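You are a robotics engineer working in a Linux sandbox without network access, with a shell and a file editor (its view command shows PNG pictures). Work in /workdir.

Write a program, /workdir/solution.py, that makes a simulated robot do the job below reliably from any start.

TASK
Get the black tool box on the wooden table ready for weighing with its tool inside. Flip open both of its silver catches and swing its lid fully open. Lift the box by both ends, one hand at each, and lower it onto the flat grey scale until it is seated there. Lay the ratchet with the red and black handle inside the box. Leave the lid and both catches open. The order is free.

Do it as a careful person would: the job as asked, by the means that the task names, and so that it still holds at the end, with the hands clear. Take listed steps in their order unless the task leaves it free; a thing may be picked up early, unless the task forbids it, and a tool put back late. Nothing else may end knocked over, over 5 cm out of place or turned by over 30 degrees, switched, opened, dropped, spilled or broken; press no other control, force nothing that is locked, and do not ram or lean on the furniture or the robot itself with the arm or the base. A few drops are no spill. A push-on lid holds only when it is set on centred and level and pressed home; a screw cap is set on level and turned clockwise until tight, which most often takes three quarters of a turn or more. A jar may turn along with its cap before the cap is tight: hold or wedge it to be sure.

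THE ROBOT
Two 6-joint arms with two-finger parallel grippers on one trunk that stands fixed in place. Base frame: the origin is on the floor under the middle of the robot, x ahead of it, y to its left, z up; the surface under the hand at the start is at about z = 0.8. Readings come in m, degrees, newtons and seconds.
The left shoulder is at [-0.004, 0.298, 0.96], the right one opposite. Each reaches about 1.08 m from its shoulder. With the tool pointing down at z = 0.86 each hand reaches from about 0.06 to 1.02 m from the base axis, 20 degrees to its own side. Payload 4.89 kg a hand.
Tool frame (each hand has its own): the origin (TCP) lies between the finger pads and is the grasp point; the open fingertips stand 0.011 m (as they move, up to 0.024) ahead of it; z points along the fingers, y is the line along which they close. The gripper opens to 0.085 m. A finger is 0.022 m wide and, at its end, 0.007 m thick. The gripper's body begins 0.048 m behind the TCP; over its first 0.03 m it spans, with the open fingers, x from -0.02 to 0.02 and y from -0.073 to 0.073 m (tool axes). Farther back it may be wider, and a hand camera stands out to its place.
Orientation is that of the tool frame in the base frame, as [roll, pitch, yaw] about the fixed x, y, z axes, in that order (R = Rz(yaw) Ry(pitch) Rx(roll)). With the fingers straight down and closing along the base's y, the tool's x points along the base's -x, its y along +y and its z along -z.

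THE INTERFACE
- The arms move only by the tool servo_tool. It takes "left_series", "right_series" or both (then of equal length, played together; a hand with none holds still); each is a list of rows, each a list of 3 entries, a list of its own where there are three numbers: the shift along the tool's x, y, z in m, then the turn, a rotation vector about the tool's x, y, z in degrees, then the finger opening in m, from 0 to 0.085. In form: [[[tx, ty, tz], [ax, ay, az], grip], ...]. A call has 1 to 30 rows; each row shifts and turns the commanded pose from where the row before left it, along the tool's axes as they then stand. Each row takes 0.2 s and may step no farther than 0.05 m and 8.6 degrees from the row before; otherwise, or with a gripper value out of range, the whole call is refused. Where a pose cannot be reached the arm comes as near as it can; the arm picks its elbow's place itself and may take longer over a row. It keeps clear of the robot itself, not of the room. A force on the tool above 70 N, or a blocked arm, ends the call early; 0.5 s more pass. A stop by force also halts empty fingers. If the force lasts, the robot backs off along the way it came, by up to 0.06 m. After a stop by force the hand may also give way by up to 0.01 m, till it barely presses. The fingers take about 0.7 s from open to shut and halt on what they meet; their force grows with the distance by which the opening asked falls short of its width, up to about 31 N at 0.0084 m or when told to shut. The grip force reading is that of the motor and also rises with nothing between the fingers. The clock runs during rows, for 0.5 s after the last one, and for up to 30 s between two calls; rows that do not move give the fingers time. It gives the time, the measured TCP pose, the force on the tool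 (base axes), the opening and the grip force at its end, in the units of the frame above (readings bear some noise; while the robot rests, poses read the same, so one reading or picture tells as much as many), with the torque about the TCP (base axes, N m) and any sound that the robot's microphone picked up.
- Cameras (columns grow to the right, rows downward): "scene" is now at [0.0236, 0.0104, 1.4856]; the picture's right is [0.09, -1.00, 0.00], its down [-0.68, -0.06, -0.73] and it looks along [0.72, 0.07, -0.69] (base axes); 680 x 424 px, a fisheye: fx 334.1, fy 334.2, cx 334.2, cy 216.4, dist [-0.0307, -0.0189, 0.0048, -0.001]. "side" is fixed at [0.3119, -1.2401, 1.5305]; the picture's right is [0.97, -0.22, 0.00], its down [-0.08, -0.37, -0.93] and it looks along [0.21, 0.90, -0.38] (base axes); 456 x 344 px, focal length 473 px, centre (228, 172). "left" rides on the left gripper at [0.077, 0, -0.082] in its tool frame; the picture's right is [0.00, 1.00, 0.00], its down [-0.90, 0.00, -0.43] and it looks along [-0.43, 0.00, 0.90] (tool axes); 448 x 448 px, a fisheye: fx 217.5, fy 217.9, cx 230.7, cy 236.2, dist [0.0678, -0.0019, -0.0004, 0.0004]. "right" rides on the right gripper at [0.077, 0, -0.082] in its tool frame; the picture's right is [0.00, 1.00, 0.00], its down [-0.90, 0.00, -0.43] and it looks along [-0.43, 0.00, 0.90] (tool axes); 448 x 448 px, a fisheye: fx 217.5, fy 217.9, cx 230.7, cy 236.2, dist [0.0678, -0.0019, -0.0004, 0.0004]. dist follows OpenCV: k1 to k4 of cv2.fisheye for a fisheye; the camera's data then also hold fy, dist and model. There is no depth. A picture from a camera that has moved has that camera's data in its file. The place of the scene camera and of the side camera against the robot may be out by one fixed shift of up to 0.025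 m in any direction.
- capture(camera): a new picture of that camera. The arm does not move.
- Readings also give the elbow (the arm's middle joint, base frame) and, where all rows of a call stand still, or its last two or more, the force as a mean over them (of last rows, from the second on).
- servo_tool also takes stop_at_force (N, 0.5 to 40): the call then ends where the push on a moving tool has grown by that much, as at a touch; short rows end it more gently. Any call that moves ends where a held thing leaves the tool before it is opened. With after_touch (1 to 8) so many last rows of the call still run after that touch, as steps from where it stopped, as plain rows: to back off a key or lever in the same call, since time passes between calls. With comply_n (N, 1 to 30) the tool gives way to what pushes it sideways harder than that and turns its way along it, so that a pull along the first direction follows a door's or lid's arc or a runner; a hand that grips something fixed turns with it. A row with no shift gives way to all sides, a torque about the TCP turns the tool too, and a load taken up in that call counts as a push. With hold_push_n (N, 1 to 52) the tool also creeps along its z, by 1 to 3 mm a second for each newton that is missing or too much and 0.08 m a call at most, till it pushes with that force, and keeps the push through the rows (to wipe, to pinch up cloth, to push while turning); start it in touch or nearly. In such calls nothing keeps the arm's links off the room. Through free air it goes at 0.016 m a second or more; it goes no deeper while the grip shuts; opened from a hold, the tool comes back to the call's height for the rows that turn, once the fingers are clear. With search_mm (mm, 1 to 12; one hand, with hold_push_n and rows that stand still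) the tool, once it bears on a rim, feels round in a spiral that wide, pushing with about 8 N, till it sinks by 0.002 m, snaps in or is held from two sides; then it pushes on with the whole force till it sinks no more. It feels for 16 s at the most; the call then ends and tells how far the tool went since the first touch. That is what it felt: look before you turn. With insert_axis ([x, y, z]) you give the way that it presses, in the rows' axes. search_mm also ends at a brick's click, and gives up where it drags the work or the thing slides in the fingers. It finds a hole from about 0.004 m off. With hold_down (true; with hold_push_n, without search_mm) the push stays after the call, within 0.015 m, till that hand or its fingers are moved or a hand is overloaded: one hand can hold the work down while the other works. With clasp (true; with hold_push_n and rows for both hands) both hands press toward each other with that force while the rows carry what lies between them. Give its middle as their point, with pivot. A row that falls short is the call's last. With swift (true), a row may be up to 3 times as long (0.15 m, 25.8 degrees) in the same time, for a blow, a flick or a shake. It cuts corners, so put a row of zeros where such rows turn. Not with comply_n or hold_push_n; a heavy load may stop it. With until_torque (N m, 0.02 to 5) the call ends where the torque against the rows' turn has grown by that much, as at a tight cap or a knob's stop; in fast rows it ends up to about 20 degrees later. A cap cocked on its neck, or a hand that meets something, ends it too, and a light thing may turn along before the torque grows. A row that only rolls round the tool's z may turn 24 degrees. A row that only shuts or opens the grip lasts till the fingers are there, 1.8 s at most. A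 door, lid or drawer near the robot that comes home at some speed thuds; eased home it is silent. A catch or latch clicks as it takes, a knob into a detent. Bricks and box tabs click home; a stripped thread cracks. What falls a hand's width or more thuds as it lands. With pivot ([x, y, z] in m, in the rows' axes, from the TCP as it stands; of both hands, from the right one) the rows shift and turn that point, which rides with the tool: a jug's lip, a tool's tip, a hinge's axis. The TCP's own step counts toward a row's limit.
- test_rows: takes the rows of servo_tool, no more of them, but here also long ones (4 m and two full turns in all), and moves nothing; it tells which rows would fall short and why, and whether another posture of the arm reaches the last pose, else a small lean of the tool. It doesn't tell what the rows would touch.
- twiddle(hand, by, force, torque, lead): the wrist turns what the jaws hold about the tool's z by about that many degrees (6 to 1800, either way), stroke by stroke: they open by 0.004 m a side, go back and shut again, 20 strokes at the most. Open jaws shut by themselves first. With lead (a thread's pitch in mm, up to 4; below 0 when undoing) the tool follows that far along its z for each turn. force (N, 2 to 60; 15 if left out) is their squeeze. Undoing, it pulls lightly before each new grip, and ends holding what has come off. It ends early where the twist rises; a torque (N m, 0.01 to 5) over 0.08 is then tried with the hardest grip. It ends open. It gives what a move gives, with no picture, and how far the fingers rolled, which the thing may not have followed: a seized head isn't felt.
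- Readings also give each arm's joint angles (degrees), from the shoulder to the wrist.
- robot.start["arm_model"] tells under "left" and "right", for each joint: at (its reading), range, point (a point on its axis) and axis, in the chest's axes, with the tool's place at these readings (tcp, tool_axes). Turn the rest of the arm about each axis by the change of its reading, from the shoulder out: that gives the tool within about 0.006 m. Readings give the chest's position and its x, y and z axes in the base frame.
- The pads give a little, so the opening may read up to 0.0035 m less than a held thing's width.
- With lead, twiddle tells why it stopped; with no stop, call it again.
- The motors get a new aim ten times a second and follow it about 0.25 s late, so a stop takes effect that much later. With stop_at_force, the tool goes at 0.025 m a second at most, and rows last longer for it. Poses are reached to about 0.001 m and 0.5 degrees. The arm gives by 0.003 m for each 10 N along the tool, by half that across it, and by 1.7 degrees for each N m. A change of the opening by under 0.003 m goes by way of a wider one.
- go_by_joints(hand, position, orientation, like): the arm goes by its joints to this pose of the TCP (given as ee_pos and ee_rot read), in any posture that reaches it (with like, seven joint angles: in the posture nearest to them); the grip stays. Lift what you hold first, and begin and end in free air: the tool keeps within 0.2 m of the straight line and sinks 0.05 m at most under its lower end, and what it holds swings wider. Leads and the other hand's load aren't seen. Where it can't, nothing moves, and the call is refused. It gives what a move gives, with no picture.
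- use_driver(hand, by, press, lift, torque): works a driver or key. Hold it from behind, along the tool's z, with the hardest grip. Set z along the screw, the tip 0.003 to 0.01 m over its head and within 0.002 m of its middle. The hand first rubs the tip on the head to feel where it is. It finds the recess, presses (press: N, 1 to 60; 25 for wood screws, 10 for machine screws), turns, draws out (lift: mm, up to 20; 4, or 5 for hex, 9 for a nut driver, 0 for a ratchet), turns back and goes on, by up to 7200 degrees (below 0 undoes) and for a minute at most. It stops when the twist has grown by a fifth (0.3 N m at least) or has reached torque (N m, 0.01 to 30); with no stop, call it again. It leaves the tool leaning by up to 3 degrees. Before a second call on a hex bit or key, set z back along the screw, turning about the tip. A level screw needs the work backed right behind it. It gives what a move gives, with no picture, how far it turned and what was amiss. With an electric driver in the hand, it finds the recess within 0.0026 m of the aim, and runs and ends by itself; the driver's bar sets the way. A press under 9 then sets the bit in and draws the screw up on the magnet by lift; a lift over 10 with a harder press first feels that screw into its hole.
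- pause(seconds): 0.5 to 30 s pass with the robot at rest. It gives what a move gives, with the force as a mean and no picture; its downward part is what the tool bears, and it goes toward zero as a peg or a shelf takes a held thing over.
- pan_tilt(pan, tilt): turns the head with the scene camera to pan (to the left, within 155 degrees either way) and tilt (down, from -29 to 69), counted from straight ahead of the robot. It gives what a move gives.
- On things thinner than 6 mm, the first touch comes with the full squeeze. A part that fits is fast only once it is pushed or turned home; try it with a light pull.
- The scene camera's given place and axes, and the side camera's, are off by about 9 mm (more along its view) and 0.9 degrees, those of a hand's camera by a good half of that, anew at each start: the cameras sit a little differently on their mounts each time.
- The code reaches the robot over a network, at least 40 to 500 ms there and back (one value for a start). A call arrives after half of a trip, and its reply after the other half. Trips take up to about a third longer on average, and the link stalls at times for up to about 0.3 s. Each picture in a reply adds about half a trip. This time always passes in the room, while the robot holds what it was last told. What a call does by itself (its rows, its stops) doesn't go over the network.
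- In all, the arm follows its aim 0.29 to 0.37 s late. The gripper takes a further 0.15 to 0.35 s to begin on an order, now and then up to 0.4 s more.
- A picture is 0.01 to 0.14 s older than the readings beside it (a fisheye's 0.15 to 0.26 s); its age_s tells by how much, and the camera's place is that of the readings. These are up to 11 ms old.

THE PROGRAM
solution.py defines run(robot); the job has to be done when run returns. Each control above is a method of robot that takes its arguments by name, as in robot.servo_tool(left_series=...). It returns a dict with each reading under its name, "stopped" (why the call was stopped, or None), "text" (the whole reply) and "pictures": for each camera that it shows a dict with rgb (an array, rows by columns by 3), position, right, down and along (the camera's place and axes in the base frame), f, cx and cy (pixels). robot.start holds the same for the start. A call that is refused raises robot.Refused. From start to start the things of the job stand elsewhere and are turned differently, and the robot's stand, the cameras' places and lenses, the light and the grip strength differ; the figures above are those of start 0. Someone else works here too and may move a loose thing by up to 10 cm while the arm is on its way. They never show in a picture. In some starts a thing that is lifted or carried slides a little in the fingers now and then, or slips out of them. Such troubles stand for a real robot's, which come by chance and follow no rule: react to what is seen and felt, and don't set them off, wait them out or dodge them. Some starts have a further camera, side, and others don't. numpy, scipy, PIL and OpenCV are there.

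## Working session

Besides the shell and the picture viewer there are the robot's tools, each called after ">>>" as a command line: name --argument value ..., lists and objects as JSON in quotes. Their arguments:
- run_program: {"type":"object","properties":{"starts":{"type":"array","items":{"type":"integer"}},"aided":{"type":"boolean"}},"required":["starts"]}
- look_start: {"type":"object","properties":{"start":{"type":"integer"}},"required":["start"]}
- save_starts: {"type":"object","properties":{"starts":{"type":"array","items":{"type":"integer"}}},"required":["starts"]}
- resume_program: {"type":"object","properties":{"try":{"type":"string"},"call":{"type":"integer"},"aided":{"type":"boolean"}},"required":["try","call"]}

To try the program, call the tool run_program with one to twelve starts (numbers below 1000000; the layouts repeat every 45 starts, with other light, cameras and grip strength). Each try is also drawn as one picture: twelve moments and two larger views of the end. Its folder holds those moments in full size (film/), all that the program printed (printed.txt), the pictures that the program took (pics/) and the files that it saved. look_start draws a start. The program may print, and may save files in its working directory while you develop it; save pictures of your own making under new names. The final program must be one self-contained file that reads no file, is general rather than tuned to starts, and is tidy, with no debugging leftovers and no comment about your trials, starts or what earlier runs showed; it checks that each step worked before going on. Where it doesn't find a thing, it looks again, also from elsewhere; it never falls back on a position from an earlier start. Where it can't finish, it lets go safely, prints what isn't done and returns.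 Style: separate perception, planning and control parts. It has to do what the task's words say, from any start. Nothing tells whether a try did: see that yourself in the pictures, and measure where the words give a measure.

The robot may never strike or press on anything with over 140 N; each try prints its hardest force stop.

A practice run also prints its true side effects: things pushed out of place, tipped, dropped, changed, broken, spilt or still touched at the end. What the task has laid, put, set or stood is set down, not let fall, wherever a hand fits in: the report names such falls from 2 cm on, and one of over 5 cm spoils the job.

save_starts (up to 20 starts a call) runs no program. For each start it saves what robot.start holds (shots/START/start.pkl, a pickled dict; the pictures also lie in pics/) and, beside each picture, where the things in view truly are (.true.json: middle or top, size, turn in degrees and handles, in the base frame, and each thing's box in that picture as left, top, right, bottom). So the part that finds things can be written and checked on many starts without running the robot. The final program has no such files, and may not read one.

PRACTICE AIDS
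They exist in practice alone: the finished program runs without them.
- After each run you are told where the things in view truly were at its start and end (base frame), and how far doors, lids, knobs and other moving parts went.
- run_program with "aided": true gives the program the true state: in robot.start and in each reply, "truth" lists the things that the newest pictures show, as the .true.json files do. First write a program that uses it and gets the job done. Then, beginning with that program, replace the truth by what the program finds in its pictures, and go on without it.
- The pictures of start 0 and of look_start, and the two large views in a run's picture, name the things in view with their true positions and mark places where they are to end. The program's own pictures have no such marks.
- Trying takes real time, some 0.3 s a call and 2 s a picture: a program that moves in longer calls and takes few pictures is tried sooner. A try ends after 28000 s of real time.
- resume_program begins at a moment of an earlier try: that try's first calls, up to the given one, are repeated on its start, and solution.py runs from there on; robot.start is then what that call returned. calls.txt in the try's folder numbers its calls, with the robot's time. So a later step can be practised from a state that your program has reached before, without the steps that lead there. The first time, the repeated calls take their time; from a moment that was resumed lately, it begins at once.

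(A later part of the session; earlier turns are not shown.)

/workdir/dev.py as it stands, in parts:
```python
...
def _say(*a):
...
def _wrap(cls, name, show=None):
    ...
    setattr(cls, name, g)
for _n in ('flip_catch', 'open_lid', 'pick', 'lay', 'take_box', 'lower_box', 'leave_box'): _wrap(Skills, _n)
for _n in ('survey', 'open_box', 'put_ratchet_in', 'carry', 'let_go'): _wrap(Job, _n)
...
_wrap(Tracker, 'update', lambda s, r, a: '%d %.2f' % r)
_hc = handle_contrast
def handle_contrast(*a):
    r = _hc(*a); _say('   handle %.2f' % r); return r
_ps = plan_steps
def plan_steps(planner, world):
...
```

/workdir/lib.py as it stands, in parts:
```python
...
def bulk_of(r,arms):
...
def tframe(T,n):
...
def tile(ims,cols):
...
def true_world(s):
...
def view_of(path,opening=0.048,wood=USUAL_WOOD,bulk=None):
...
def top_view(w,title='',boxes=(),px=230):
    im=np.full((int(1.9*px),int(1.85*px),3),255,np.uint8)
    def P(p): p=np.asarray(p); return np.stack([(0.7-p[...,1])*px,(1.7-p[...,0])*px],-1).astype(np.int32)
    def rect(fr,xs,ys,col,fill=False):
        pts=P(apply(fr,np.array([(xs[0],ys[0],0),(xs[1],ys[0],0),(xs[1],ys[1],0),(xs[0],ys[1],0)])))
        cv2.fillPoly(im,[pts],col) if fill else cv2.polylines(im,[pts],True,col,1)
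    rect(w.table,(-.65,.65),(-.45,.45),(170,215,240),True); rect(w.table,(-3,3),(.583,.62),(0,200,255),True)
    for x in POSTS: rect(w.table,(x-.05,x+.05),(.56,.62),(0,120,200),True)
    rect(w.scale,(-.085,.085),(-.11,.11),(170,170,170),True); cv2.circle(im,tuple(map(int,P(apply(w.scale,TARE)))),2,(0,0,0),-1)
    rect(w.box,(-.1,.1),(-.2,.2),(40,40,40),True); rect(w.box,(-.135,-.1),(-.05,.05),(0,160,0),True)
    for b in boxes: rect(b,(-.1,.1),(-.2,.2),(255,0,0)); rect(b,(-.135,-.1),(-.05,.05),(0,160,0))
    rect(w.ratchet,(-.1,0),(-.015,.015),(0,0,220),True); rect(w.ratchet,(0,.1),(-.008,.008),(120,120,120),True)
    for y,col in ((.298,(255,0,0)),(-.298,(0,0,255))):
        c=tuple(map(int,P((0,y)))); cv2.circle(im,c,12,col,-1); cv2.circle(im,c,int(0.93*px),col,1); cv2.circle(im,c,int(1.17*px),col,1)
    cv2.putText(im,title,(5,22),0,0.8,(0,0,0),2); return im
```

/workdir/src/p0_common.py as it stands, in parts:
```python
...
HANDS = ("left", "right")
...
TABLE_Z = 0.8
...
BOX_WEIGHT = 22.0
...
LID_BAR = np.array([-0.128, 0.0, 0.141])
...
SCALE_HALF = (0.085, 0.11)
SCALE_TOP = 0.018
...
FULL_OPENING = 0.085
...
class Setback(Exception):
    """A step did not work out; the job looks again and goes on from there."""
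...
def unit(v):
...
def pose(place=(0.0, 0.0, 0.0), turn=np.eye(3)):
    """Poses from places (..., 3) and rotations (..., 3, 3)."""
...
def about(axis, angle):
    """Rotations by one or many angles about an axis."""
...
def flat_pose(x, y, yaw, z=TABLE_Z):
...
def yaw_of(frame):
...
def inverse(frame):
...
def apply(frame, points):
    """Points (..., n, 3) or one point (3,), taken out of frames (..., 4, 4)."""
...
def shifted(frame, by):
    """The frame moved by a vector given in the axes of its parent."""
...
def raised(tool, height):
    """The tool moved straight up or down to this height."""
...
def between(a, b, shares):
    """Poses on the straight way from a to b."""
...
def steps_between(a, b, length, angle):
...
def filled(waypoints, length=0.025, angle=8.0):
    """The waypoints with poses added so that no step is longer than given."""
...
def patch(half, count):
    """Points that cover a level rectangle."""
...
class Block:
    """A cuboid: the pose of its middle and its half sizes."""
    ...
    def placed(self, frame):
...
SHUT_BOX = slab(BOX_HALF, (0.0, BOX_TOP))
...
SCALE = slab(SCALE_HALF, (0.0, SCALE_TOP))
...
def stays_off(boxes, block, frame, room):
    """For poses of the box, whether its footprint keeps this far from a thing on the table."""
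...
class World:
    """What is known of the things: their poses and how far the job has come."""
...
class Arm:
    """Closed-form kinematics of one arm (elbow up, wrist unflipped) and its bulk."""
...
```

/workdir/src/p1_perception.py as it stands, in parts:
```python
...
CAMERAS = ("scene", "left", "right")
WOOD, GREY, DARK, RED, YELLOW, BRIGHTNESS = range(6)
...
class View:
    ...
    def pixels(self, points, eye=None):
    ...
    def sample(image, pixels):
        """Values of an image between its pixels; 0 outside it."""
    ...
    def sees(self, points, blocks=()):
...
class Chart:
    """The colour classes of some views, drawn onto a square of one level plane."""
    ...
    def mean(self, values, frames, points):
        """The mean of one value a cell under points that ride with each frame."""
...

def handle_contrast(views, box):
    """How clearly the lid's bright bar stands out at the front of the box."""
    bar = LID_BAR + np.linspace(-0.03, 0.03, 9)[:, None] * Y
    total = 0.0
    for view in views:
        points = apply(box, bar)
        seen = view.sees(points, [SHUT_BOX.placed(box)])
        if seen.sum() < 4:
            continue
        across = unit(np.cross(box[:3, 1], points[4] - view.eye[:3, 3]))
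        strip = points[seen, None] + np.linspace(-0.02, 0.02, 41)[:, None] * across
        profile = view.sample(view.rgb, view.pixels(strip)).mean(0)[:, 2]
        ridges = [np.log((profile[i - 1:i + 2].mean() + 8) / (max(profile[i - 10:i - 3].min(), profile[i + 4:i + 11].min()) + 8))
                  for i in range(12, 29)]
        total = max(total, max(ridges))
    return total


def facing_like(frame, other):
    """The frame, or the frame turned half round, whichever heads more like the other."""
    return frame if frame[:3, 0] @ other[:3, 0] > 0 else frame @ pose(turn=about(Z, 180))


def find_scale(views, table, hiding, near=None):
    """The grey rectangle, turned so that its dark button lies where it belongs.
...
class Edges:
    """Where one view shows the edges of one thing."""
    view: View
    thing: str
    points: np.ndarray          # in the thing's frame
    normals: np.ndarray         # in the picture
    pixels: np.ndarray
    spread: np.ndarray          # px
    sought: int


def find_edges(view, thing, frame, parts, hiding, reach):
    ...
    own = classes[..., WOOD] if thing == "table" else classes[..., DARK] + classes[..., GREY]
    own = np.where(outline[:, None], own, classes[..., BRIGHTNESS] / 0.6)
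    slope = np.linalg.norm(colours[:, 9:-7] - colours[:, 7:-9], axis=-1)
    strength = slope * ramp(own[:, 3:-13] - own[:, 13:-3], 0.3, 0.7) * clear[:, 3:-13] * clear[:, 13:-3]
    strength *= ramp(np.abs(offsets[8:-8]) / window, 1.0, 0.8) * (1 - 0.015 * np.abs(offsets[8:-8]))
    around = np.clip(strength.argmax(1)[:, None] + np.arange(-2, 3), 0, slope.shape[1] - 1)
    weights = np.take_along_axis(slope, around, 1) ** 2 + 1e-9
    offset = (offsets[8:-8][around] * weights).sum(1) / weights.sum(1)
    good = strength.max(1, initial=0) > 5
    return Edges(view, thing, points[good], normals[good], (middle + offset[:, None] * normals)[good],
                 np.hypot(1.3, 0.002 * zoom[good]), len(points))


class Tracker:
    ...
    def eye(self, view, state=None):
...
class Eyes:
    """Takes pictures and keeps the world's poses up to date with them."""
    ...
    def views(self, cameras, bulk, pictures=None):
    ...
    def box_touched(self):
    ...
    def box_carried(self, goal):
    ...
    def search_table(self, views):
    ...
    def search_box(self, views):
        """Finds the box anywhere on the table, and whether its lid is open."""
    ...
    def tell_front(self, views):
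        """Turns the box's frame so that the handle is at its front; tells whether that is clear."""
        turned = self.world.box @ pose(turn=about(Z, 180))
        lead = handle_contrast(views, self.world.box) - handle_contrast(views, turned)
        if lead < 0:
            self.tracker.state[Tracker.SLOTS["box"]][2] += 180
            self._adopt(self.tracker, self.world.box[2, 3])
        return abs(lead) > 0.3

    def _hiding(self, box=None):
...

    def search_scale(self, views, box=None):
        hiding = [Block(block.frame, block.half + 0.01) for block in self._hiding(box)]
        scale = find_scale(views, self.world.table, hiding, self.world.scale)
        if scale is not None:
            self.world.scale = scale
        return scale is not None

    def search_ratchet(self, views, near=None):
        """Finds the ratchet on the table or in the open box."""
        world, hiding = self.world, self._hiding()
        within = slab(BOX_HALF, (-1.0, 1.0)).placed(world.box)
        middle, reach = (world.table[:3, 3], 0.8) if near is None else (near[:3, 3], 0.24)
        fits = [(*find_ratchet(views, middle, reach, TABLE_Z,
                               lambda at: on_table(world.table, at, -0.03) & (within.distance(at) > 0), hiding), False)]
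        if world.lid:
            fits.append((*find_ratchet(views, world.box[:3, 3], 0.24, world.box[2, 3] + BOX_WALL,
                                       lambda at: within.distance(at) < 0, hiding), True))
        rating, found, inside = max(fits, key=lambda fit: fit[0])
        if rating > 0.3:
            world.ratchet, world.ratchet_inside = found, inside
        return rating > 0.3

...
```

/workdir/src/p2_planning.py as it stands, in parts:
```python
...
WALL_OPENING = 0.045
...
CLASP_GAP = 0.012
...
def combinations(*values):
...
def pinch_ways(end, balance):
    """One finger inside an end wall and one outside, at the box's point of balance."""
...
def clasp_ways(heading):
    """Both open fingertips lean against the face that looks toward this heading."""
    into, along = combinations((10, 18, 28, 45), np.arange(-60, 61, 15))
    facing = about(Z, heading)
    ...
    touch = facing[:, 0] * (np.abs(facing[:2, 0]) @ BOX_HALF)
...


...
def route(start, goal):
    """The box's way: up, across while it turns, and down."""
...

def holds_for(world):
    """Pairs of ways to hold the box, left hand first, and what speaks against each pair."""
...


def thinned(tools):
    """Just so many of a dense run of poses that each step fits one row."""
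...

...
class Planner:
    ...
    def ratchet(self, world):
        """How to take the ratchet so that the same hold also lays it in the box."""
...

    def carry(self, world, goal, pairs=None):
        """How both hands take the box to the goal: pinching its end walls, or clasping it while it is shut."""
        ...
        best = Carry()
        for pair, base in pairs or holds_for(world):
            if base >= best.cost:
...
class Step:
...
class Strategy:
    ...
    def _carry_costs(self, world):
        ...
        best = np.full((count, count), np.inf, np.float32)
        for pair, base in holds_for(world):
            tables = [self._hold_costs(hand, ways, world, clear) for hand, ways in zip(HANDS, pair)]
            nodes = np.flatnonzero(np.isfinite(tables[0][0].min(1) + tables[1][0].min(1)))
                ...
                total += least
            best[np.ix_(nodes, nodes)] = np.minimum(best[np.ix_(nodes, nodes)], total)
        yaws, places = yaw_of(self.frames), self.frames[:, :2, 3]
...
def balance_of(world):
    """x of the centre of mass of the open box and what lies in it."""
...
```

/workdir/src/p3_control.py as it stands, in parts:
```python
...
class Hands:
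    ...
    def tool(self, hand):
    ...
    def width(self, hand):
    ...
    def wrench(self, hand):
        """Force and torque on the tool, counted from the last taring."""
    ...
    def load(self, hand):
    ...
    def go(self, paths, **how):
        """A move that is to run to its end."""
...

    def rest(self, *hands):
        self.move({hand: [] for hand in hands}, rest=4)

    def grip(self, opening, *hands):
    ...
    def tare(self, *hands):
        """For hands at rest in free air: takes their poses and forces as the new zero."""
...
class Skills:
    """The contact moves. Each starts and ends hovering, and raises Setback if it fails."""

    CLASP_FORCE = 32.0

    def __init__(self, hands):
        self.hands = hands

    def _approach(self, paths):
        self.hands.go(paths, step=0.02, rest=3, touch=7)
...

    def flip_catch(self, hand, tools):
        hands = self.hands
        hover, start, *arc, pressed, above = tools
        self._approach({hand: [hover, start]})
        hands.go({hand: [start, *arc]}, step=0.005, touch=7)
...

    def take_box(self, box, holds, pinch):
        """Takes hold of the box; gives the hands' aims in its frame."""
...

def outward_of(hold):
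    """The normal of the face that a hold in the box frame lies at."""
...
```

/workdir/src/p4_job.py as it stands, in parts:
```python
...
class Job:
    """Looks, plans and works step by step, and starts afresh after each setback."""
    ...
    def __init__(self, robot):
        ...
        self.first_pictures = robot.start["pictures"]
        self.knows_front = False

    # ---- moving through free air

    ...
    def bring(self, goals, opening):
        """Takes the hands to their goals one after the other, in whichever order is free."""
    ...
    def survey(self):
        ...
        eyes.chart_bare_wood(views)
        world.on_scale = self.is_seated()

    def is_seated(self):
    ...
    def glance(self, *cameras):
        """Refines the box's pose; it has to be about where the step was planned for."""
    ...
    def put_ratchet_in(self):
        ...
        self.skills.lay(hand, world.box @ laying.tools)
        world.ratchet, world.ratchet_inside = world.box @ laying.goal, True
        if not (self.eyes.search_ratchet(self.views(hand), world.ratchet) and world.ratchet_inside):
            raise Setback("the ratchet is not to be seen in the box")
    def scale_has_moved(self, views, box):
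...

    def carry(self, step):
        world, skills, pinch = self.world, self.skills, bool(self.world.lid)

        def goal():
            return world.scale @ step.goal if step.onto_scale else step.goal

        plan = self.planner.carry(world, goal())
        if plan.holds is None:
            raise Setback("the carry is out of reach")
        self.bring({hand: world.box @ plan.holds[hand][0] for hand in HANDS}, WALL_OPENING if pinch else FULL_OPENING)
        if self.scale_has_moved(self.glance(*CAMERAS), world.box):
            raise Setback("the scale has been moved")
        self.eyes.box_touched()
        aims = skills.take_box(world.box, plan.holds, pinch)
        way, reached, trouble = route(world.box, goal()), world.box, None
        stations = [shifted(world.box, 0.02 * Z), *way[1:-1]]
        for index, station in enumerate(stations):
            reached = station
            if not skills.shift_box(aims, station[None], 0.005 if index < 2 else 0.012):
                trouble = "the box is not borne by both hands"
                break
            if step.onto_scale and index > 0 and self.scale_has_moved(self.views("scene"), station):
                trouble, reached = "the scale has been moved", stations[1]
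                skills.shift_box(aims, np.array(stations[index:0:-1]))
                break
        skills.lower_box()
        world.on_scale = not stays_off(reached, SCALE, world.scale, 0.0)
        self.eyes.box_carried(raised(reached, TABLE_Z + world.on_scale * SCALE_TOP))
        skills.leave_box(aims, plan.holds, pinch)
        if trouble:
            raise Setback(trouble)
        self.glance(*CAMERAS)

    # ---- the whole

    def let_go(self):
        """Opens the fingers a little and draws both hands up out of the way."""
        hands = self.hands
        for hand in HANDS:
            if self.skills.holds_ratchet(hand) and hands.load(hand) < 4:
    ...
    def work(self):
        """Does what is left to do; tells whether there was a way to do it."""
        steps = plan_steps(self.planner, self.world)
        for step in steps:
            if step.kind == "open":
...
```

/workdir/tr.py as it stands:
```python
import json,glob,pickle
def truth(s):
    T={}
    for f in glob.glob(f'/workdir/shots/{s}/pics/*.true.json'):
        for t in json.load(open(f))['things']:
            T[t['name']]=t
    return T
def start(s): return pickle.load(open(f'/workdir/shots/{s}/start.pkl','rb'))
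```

View /workdir/pics/a.png

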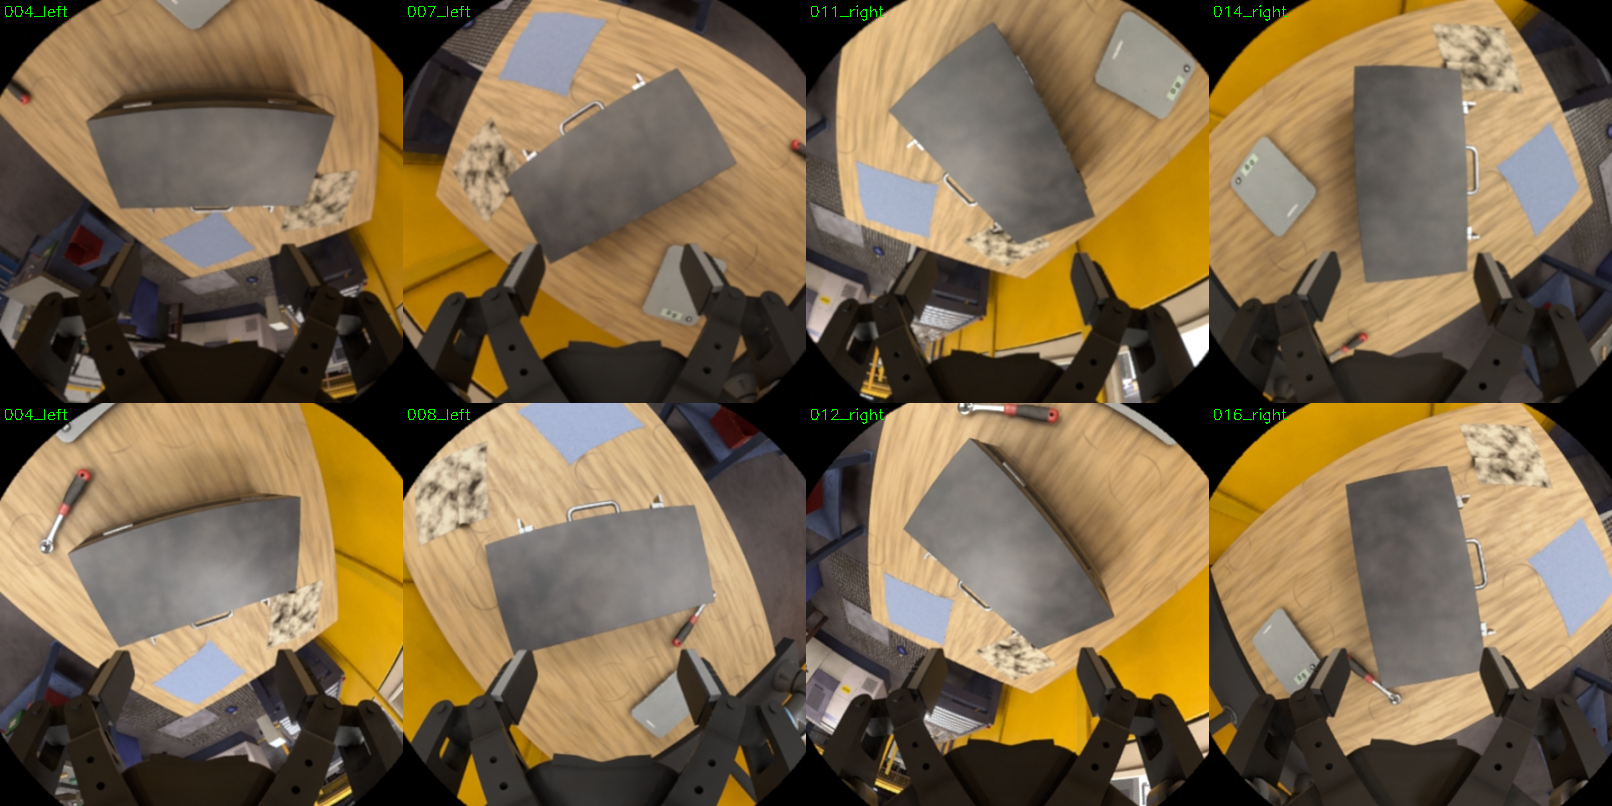

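```bash
cd /workdir && python3 - <<'EOF'
p='src/p1_perception.py'; s=open(p).read()
a=s.index('def handle_contrast('); b=s.index('def facing_like(')
s=s[:a]+'''def handle_contrast(views, box):
    """How clearly the lid's bar stands out as a thin line at the front of the box."""
    points = apply(box, LID_BAR + np.linspace(-0.03, 0.03, 13)[:, None] * Y)
    contrasts = []
    for view in views:
        seen = view.sees(points, [SHUT_BOX.placed(box)])
        if seen.mean() > 0.6:
            across = unit(np.cross(box[:3, 1], points[6] - view.eye[:3, 3]))
            strip = points[seen, None] + np.linspace(-0.016, 0.016, 33)[:, None] * across
            profile = np.log(np.median(view.sample(view.rgb, view.pixels(strip)), 0) + 20)
            rises = (profile[7:-7] - profile[:-14]) * (profile[7:-7] - profile[14:])
            contrasts.append(np.sqrt(max(rises.sum(1).max(), 0.0)))
    return np.mean(contrasts) if contrasts else None


'''+s[b:]
open(p,'w').write(s)
EOF
cat > t7.py <<'EOF'
from lib import *
f=lambda x:'  - ' if x is None else '%.2f'%x
for run,s in (('011_start0',0),('011_start33',33),('011_start3',3),('011_start16',16),('010_start31',31)):
    box=tframe(truth(s),'tool box'); fs=[x[:-4] for x in sorted(glob.glob(f'runs/{run}/pics/*.png')) if 'side' not in x][:10]
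    vs=[view_of(x,0.085) for x in fs]
    print(s,' | '.join('%s %s %s'%(x.split('/')[-1][:5],f(handle_contrast([v],box)),f(handle_contrast([v],box@pose(turn=about(Z,180))))) for x,v in zip(fs,vs)))
for s in range(45):
    r=start(s); T=truth(s); arms={h:Arm(h,r) for h in HANDS}; b=bulk_of(r,arms)
    w=World(); E=Eyes(None,w); views=E.views(CAMERAS,b,r['pictures']); E.search_table(views); E.search_box(views)
    box=facing_like(w.box,tframe(T,'tool box'))
    print(s,'%4.0f'%yaw_of(box),'F',*[f(handle_contrast([v],box)) for v in views],' B',*[f(handle_contrast([v],box@pose(turn=about(Z,180)))) for v in views])
EOF
python3 t7.py
```

```text
0 000_l   -  0.05 | 000_r 0.35   -  | 000_s   -  0.06 | 004_l 0.82 0.00 | 007_l 0.92 0.00 | 011_r 1.05 0.00 | 014_r 0.95 0.00 | 018_s   -  0.05 | 019_l   -  0.03 | 020_r   -    - 
33 000_l   -  0.14 | 000_r 0.58   -  | 000_s   -  0.08 | 004_l 1.18 0.00 | 008_l 0.84 0.01 | 012_r 1.34 0.00 | 016_r 0.98 0.00 | 020_s   -  0.13 | 021_l   -    -  | 022_r   -    - 
3 000_l 2.08 0.15 | 000_r   -    -  | 000_s 0.33   -  | 004_l 1.08 0.02 | 008_l 0.75 0.00 | 014_r 2.35   -  | 018_r 0.68 0.19 | 022_s 0.32   -  | 023_l   -    -  | 024_r   -    - 
16 000_l 2.64   -  | 000_r   -    -  | 000_s 0.72   -  | 004_l 1.43 0.02 | 007_l 1.01 0.04 | 011_r 1.56 0.08 | 015_r 0.85 0.04 | 019_s 0.90   -  | 020_l   -    -  | 021_r   -    - 
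31 000_l 2.28 0.01 | 000_r   -    -  | 000_s 0.60 0.09 | 004_l 1.38 0.03 | 007_l 0.98 0.00 | 013_r 1.48 0.08 | 017_r 1.49 0.04 | 022_s 0.65 0.08 | 023_l 2.18 0.10 | 024_r 1.33   - 
0  151 F   -    -  0.36  B 0.03 0.05   - 
1   59 F 1.75 1.11   -   B 0.24 0.01   - 
2  144 F 0.72 1.68   -   B 0.13 0.00 0.00
3   32 F 1.91 2.09   -   B   -  0.17   - 
4   33 F 2.44 2.00 1.15  B   -    -    - 
5 -102 F 0.62 0.86   -   B 0.08   -  0.00
6   -4 F 1.73 2.34 1.44  B 0.18 0.08   - 
7    6 F 1.84   -    -   B   -  0.16   - 
8   85 F 0.82   -  0.40  B 0.02 0.24 0.02
9 -163 F   -  0.65   -   B 0.38   -    - 
10 -177 F   -  0.95   -   B 0.08 0.02 0.01
11  -90 F 1.41 0.81   -   B 0.00   -  0.10
12   -6 F 2.23 2.07 1.24  B   -    -  0.06
13 -152 F   -  0.23   -   B 0.15   -  0.35
14   20 F 1.67 0.98   -   B   -  0.04   - 
15  177 F   -    -    -   B 0.06 0.03   - 
16   -2 F 2.01 2.65   -   B   -    -    - 
17   76 F 0.41   -  0.89  B   -  0.00 0.22
18  164 F   -    -  0.70  B 0.25   -    - 
19   -2 F 1.65 1.13   -   B   -    -    - 
20   -5 F 1.94 1.85   -   B   -    -    - 
21 -170 F   -  0.67   -   B 0.35 0.30   - 
22   13 F 2.25   -  1.84  B   -    -    - 
23   86 F 0.28   -  1.48  B 0.03 0.00   - 
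24   -5 F 1.51 2.17   -   B   -  0.18   - 
25   95 F 0.45 0.16   -   B 0.00 0.10   - 
26   19 F 2.15 1.57   -   B   -    -    - 
27 -154 F   -  0.80   -   B 0.49   -  0.40
28  -29 F 1.10 1.39   -   B 0.17 0.12   - 
29  -68 F 2.32 2.24   -   B 0.20   -  0.03
30   29 F 2.23 2.15   -   B   -  0.10   - 
31    0 F 2.14 2.28   -   B 0.13 0.10   - 
32  -18 F 1.75   -    -   B   -    -    - 
33  161 F   -    -  0.61  B 0.07 0.13   - 
34   21 F 2.16 2.42   -   B   -  0.13   - 
35    2 F 2.00   -    -   B   -    -    - 
36  -97 F 0.85 1.02   -   B   -    -  0.29
37   86 F 0.65   -  1.08  B   -  0.16   - 
38  157 F 0.57 0.46   -   B 0.02 0.01 0.00
39   13 F 2.47 2.35   -   B   -  0.15   - 
40   27 F 1.92   -  2.00  B 0.16 0.13 0.16
41  114 F 0.32   -  0.51  B 0.00 0.16   - 
42  -18 F 1.50 1.70   -   B   -    -    - 
43   20 F 1.98 1.83   -   B   -    -    - 
44  144 F 0.38   -  0.37  B 0.03 0.10   - 
```

```bash
cd /workdir && python3 - <<'EOF'
def sub(p,a,b):
    s=open(p).read(); assert s.count(a)==1,(p,a,s.count(a)); open(p,'w').write(s.replace(a,b))
def cut(p,a,b,new):
    s=open(p).read(); i=s.index(a); j=s.index(b,i); open(p,'w').write(s[:i]+new+s[j:])
p='src/p1_perception.py'
sub(p,'''def handle_contrast(views, box):
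    """How clearly the lid's bar stands out as a thin line at the front of the box."""''','''def handle_evidence(views, box):
    """Above 0 where the lid's bar shows as a thin line at the front, below 0 where it is missing."""''')
sub(p,"return np.mean(contrasts) if contrasts else None","return np.mean(contrasts) - 0.45 if contrasts else 0.0")
sub(p,"lead = handle_contrast(views, self.world.box) - handle_contrast(views, turned)","lead = handle_evidence(views, self.world.box) - handle_evidence(views, turned)")
sub(p,'''    good = strength.max(1, initial=0) > 5
''','''    good = strength.max(1, initial=0) > 5
    by_wood = classes[:, np.abs(offsets) < 4, WOOD].max(1, initial=0) > 0.5
''')
sub(p,"np.hypot(1.3, 0.002 * zoom[good]), len(points))","np.hypot(1.3, 0.002 * zoom[good]), (good | by_wood).sum())")
sub(p,"    sought: int\n","    sought: int                 # how many points could have shown an edge\n")
cut(p,"    def search_scale(self","    def search_ratchet(",'''    def search_scale(self, views, box=None):
        """Finds the scale; one that is partly hidden keeps its pose unless wood shows in its place."""
        world = self.world
        hiding = [Block(block.frame, block.half + 0.01) for block in self._hiding(box)]
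        if world.scale is not None:
            chart = Chart(views, world.scale[:3, 3], TABLE_Z + SCALE_TOP, 0.15, 0.004, hiding)
            top = patch(np.subtract(SCALE_HALF, 0.012), (12, 16))
            seen, bare = (chart.mean(values, world.scale, top) for values in (chart.seen, chart.classes[:, WOOD]))
            if seen < 0.85 and bare < 0.05:
                return True
        scale = find_scale(views, world.table, hiding, world.scale)
        if scale is not None:
            world.scale = scale
        return scale is not None

''')
p='src/p3_control.py'
cut(p,"    def take_box(","def outward_of(",'''
class Porter:
    """Holds the box with both hands: pinching its end walls, or clasping it while it is shut."""

    CLASP_FORCE = 36.0

    def __init__(self, hands, box, holds, pinch):
        self.hands, self.box, self.holds, self.pinch = hands, box, holds, pinch
        self.aims = {hand: tools[1] for hand, tools in holds.items()}
        self.inward = {hand: -outward_of(aim) for hand, aim in self.aims.items()}

    def _goals(self):
        return {hand: [self.box @ aim] for hand, aim in self.aims.items()}

    def _pushes(self):
        return {hand: -self.hands.wrench(hand)[:3] @ self.box[:3, :3] @ self.inward[hand] for hand in HANDS}

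    def _advance(self, distances):
        self.aims = {hand: shifted(aim, distances[hand] * self.inward[hand]) for hand, aim in self.aims.items()}

    def _correct_clasp(self):
        self._advance({hand: np.clip((self.CLASP_FORCE - push) / 3000, -0.002, 0.005)
                       for hand, push in self._pushes().items()})

    def take(self):
        hands = self.hands
        hands.approach({hand: self.box @ tools for hand, tools in self.holds.items()})
        if self.pinch:
            hands.go(self._goals())
            hands.grip(0.0, *HANDS)
            if not all(0.002 < hands.width(hand) < 0.022 for hand in HANDS):
                raise Setback("an end wall is not between the fingers")
            return
        self._advance(dict.fromkeys(HANDS, CLASP_GAP + 0.002))
        for _ in range(8):
            hands.go(self._goals(), step=0.004, rest=4)
            if min(self._pushes().values()) > self.CLASP_FORCE - 5:
                return
            self._correct_clasp()
        raise Setback("the box gives no hold to the clasp")

    def shift(self, box, step=0.012):
        """Moves the box to this pose; tells whether both hands still bear it."""
        start, self.box = self.box, box
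        way = between(start, box, np.linspace(0, 1, steps_between(start, box, 1.0, 4.0) + 1)[1:])
        stopped = self.hands.move({hand: way @ aim for hand, aim in self.aims.items()}, step=step, turn=4.0, rest=4)
        if not self.pinch:
            self._correct_clasp()
        loads = [self.hands.load(hand) for hand in HANDS]
        borne = min(loads) > 0.2 * BOX_WEIGHT and sum(loads) > 0.82 * BOX_WEIGHT
        return self.sliding or (not stopped and borne)

    sliding = False

    def lower(self):
        """Lowers each hand till its end of the box bears on something; gives the ends' heights."""
        hands = self.hands
        for _ in range(25):
            drops = {hand: np.clip((hands.load(hand) - 0.5) / 3000, 0, 0.004) for hand in HANDS}
            if max(drops.values()) < 0.0005:
                break
            hands.move({hand: [shifted(hands.aims[hand], -drop * Z)] for hand, drop in drops.items()}, rest=3)
        return np.array([hands.tool(hand)[2, 3] - aim[2, 3] for hand, aim in self.aims.items()])

    def leave(self):
        hands = self.hands
        if self.pinch:
            hands.grip(WALL_OPENING, *HANDS)
        boxes = {hand: hands.aims[hand] @ inverse(self.aims[hand]) for hand in HANDS}
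        hands.move({hand: [boxes[hand] @ self.holds[hand][1]] for hand in HANDS}, step=0.005)
        hands.go({hand: [boxes[hand] @ self.holds[hand][0]] for hand in HANDS}, step=0.02, rest=3)


''')
cut(p,'''    CLASP_FORCE = 32.0''',"    def flip_catch(",'''    def __init__(self, hands):
        self.hands = hands

''')
s=open(p).read().replace("self._approach(","hands.approach("); open(p,'w').write(s)
sub(p,'''    def rest(self, *hands):
        self.move({hand: [] for hand in hands}, rest=4)
''','''    def approach(self, paths):
        """A slow move close to things, which is to touch nothing."""
        self.go(paths, step=0.02, rest=3, touch=7)
        self.tare(*paths)
''')
sub(p,'"""The contact moves.','"""The contact moves of one hand.')
p='src/p4_job.py'
cut(p,"    def carry(self, step):","    # ---- the whole",'''    def carry(self, step):
        world, pinch = self.world, bool(self.world.lid)

        def goal():
            return world.scale @ step.goal if step.onto_scale else step.goal

        plan = self.planner.carry(world, goal())
        if plan.holds is None:
            raise Setback("the carry is out of reach")
        self.bring({hand: world.box @ plan.holds[hand][0] for hand in HANDS}, WALL_OPENING if pinch else FULL_OPENING)
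        if self.scale_has_moved(self.glance(*CAMERAS), world.box):
            raise Setback("the scale has been moved")
        self.eyes.box_touched()
        porter = Porter(self.hands, world.box, plan.holds, pinch)
        porter.take()
        trouble = self.bear(porter, route(world.box, goal()), step.onto_scale)
        heights = porter.lower() - TABLE_Z
        over_scale = not stays_off(porter.box, SCALE, world.scale, 0.0)
        self.eyes.box_carried(raised(porter.box, TABLE_Z + over_scale * SCALE_TOP))
        porter.leave()
        world.on_scale = step.onto_scale and not trouble and heights.min() > 0.3 * SCALE_TOP
        if trouble or world.on_scale != step.onto_scale:
            raise Setback(trouble or "the box has not come to rest on the scale")
        self.glance(*CAMERAS)

    def bear(self, porter, way, watch_scale):
        """Takes the held box along its way to just above the goal; gives what went wrong, if anything."""
        stations = [shifted(way[0], 0.02 * Z), *way[1:-1], shifted(way[-1], 0.012 * Z)]
        for index, station in enumerate(stations):
            level = 1 < index < len(stations) - 1
            if not porter.shift(station, 0.012 if level else 0.005) and index < len(stations) - 1:
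                return "the box is not borne by both hands"
            if watch_scale and level and self.scale_has_moved(self.views("scene"), station):
                for earlier in stations[index - 1:0:-1]:
                    porter.shift(earlier)
                return "the scale has been moved"
        return None

''')
sub(p,"        world.on_scale = self.is_seated()\n","        world.on_scale = world.on_scale and self.is_seated()\n")
sub(p,"        self.knows_front = False\n","        self.knows_front = False\n        self.has_laid = False\n")
sub(p,"        world.ratchet, world.ratchet_inside = world.box @ laying.goal, True\n","        world.ratchet, world.ratchet_inside, self.has_laid = world.box @ laying.goal, True, True\n")
sub(p,'''        steps = plan_steps(self.planner, self.world)
''','''        if self.world.ratchet_inside and not self.has_laid and self.planner.ratchet(self.world).hand:
            self.put_ratchet_in()
        steps = plan_steps(self.planner, self.world)
''')
p='src/p2_planning.py'
cut(p,"def holds_for(","def thinned(",'''def holds_for(world, by_ends):
    """Pairs of ways to hold the box, left hand first, and what speaks against each pair."""
    if world.lid:
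        pairs = [([pinch_ways(end, balance_of(world)) for end in (1, -1)], 1.0)]
    else:
        pairs = [([clasp_ways(heading), clasp_ways(heading + 180)], cost)
                 for heading, cost in ((90, 1.6), (0, 6.0))[:2 - by_ends]]
    return [(ways[::order], cost) for ways, cost in pairs for order in (1, -1)]


''')
sub(p,"    def carry(self, world, goal, pairs=None):","    def carry(self, world, goal):")
sub(p,"for pair, base in pairs or holds_for(world):","for pair, base in holds_for(world, by_ends=goal[2, 3] > TABLE_Z):")
sub(p,"for pair, base in holds_for(world):\n            tables","for pair, base in holds_for(world, by_ends=False):\n            tables")
sub(p,"            best[np.ix_(nodes, nodes)] = np.minimum(","            total[:, self.seated[nodes]] += np.inf if base > 5 else 0\n            best[np.ix_(nodes, nodes)] = np.minimum(")
sub(p,"into, along = combinations((10, 18, 28, 45), np.arange(-60, 61, 15))","into, along = combinations((10, 18, 28, 45), np.arange(-60, 61, 15))")
p='dev.py'
sub(p,"('flip_catch', 'open_lid', 'pick', 'lay', 'take_box', 'lower_box', 'leave_box'): _wrap(Skills, _n)","('flip_catch', 'open_lid', 'pick', 'lay'): _wrap(Skills, _n)\nfor _n in ('take', 'leave'): _wrap(Porter, _n)\n_wrap(Porter, 'lower', lambda s, r, a: str(r - TABLE_Z))")
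cut(p,"_hc = handle_contrast","_ps = plan_steps",'''_hc = handle_evidence
def handle_evidence(*a):
    r = _hc(*a); _say('   handle %.2f' % r); return r
import pickle as _pickle
_VIEWS = open('views.pkl', 'wb'); _ev = Eyes.views
def _views(self, cameras, bulk, pictures=None):
    woods = dict(self.woods); out = _ev(self, cameras, bulk, pictures)
    _pickle.dump(dict(n=self.robot.n, cams=[(v.camera, v.stated) for v in out], bulk=bulk, woods=woods, state=self.tracker.state, cov=self.tracker.covariance, world={k: v for k, v in vars(self.world).items() if k != 'bare'}, truth=dict(_T)), _VIEWS); _VIEWS.flush()
    return out
Eyes.views = _views
''')
EOF
cat > exp_slide.py <<'EOF'

# ---- experiment: does a slide on the table ahead of a proper carry count as a side effect?
_ps2 = plan_steps; _S = {'done': False}
_route = route; _bear = Job.bear
def _slide_bear(self, porter, way, watch):
    if _S.get('now'):
        _S['now'] = False; porter.sliding = True
        for st in filled([way[0], way[-1]], 0.05, 15.0)[1:]: porter.shift(st, 0.008)
        return None
    return _bear(self, porter, way, watch)
Job.bear = _slide_bear
def plan_steps(planner, world):
    if not _S['done']:
        _S['done'] = True
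        for (x, y), move in (((0.68, 0.17), (0.0, -0.08, 0)), ((0.73, -0.07), (0.02, 0.05, -45)), ((0.76, 0.13), (-0.03, -0.0, -13))):
            if np.hypot(world.box[0, 3] - x, world.box[1, 3] - y) < 0.02:
                goal = flat_pose(world.box[0, 3] + move[0], world.box[1, 3] + move[1], yaw_of(world.box) + move[2])
                _S['now'] = True; print('SLIDE', move); return [Step('carry', goal)]
    return _ps2(planner, world)
EOF
./build.sh dev.py exp_slide.py; cat > t6.py <<'EOF'
from lib import *
L=list(map(int,sys.argv[1:]))
cv2.imwrite('pics/a.png',tile([top_view(true_world(s),str(s),px=170) for s in L],5))
for s in L:
    w=true_world(s); print(s,*['%s %.2f %.2f %4.0f |'%(n,*f[:2,3],yaw_of(f)) for n,f in (('T',w.table),('B',w.box),('S',w.scale),('R',w.ratchet))])
EOF
sed -i 's/for y,col in ((.298,(255,0,0)),(-.298,(0,0,255))):/for y,col in ((.42,(255,0,0)),(-.42,(0,0,255))):/; s/P((0,y))/P((0.06,y))/; s/int(0.93\*px)/int(0.9*px)/; s/int(1.17\*px)/int(1.09*px)/' lib.py; python3 t6.py 31 40 39 34 12; python3 t3.py 7 23 21 37 5 17 8 43
```

```text
2144 solution.py
31 T 0.85 0.05    0 | B 0.68 0.17    0 | S 0.42 0.08  173 | R 0.41 -0.34 -133 |
40 T 0.85 0.05    0 | B 0.73 -0.07   27 | S 0.39 0.10  128 | R 0.35 -0.20 -161 |
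39 T 0.85 0.05    0 | B 0.76 0.13   13 | S 0.46 -0.04   99 | R 0.31 -0.32   42 |
34 T 0.85 0.05    0 | B 0.74 0.18   21 | S 0.42 0.26   57 | R 0.36 -0.19  167 |
12 T 0.85 0.00    0 | B 0.67 -0.18   -6 | S 0.34 -0.18 -138 | R 0.37 -0.37 -177 |
 7 0.79  0.12    6 inf 8.1 open[0.0 0.0 0.9@103] rat[0.0] pinch[1.0 L0,0R10,0→0.72,-0.06,0] pinch[5.9 L0,10R-20,20→S 0.48,0.43,-71] n1401 c190 9+21s
23 0.69  0.04   85 2.9 2.9 open[0.0 0.1 0.8@103] rat[0.0] pinch[1.9 L-10,0R50,0→S 0.33,0.10,81] n63 c3 1+0s
21 0.84  0.09 -170 5.3 5.3 clasp[1.8 L-15,28R-15,-28→S 0.58,0.02,122] open[0.0 0.1 0.3@103] rat[0.0] n477 c3 3+1s
37 0.81  0.09   86 inf 8.6 LONG[6.6 L-28,0R45,-0→0.66,-0.12,75] open[0.0 0.0 0.4@103] rat[0.0] pinch[1.4 L-10,0R20,0→S 0.46,0.17,96] n885 c4 5+1s
 5 0.74 -0.01 -102 10.4 9.1 LONG[6.7 L45,-0R-19,14→0.66,-0.00,-30] open[0.0 0.0 0.4@103] rat[0.4] pinch[1.0 L0,0R-10,0→S 0.38,0.20,-59] n1117 c177 9+11s
17 0.92 -0.11   76 inf 13.5 LONG[7.2 L-25,-42R45,-0→0.84,-0.12,45] clasp[2.5 L-0,-28R45,10→0.72,-0.12,0] open[0.0 0.0 0.4@103] rat[0.0] pinch[2.7 L20,0R20,10→S 0.91,0.20,-14] n143 c50 1+2s
 8 0.93 -0.17   85 inf 18.0 LONG[7.2 L-25,-42R45,-0→0.84,-0.06,45] clasp[2.5 L-0,-28R45,10→0.72,-0.12,0] open[0.0 0.0 0.4@103] rat[0.0] pinch[3.7 L20,10R20,10→0.84,0.36,-45] pinch[2.7 L40,0R40,10→S 0.96,0.18,-17] n135 c89 1+3s
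43 0.91  0.30   21 inf 6.9 clasp[4.4 L30,-10R60,18→0.66,-0.00,0] open[0.0 0.0 0.4@103] pinch[1.2 L-10,0R-10,0→S 0.57,0.43,-52] rat[0.0] n1173 c131 8+17s
```

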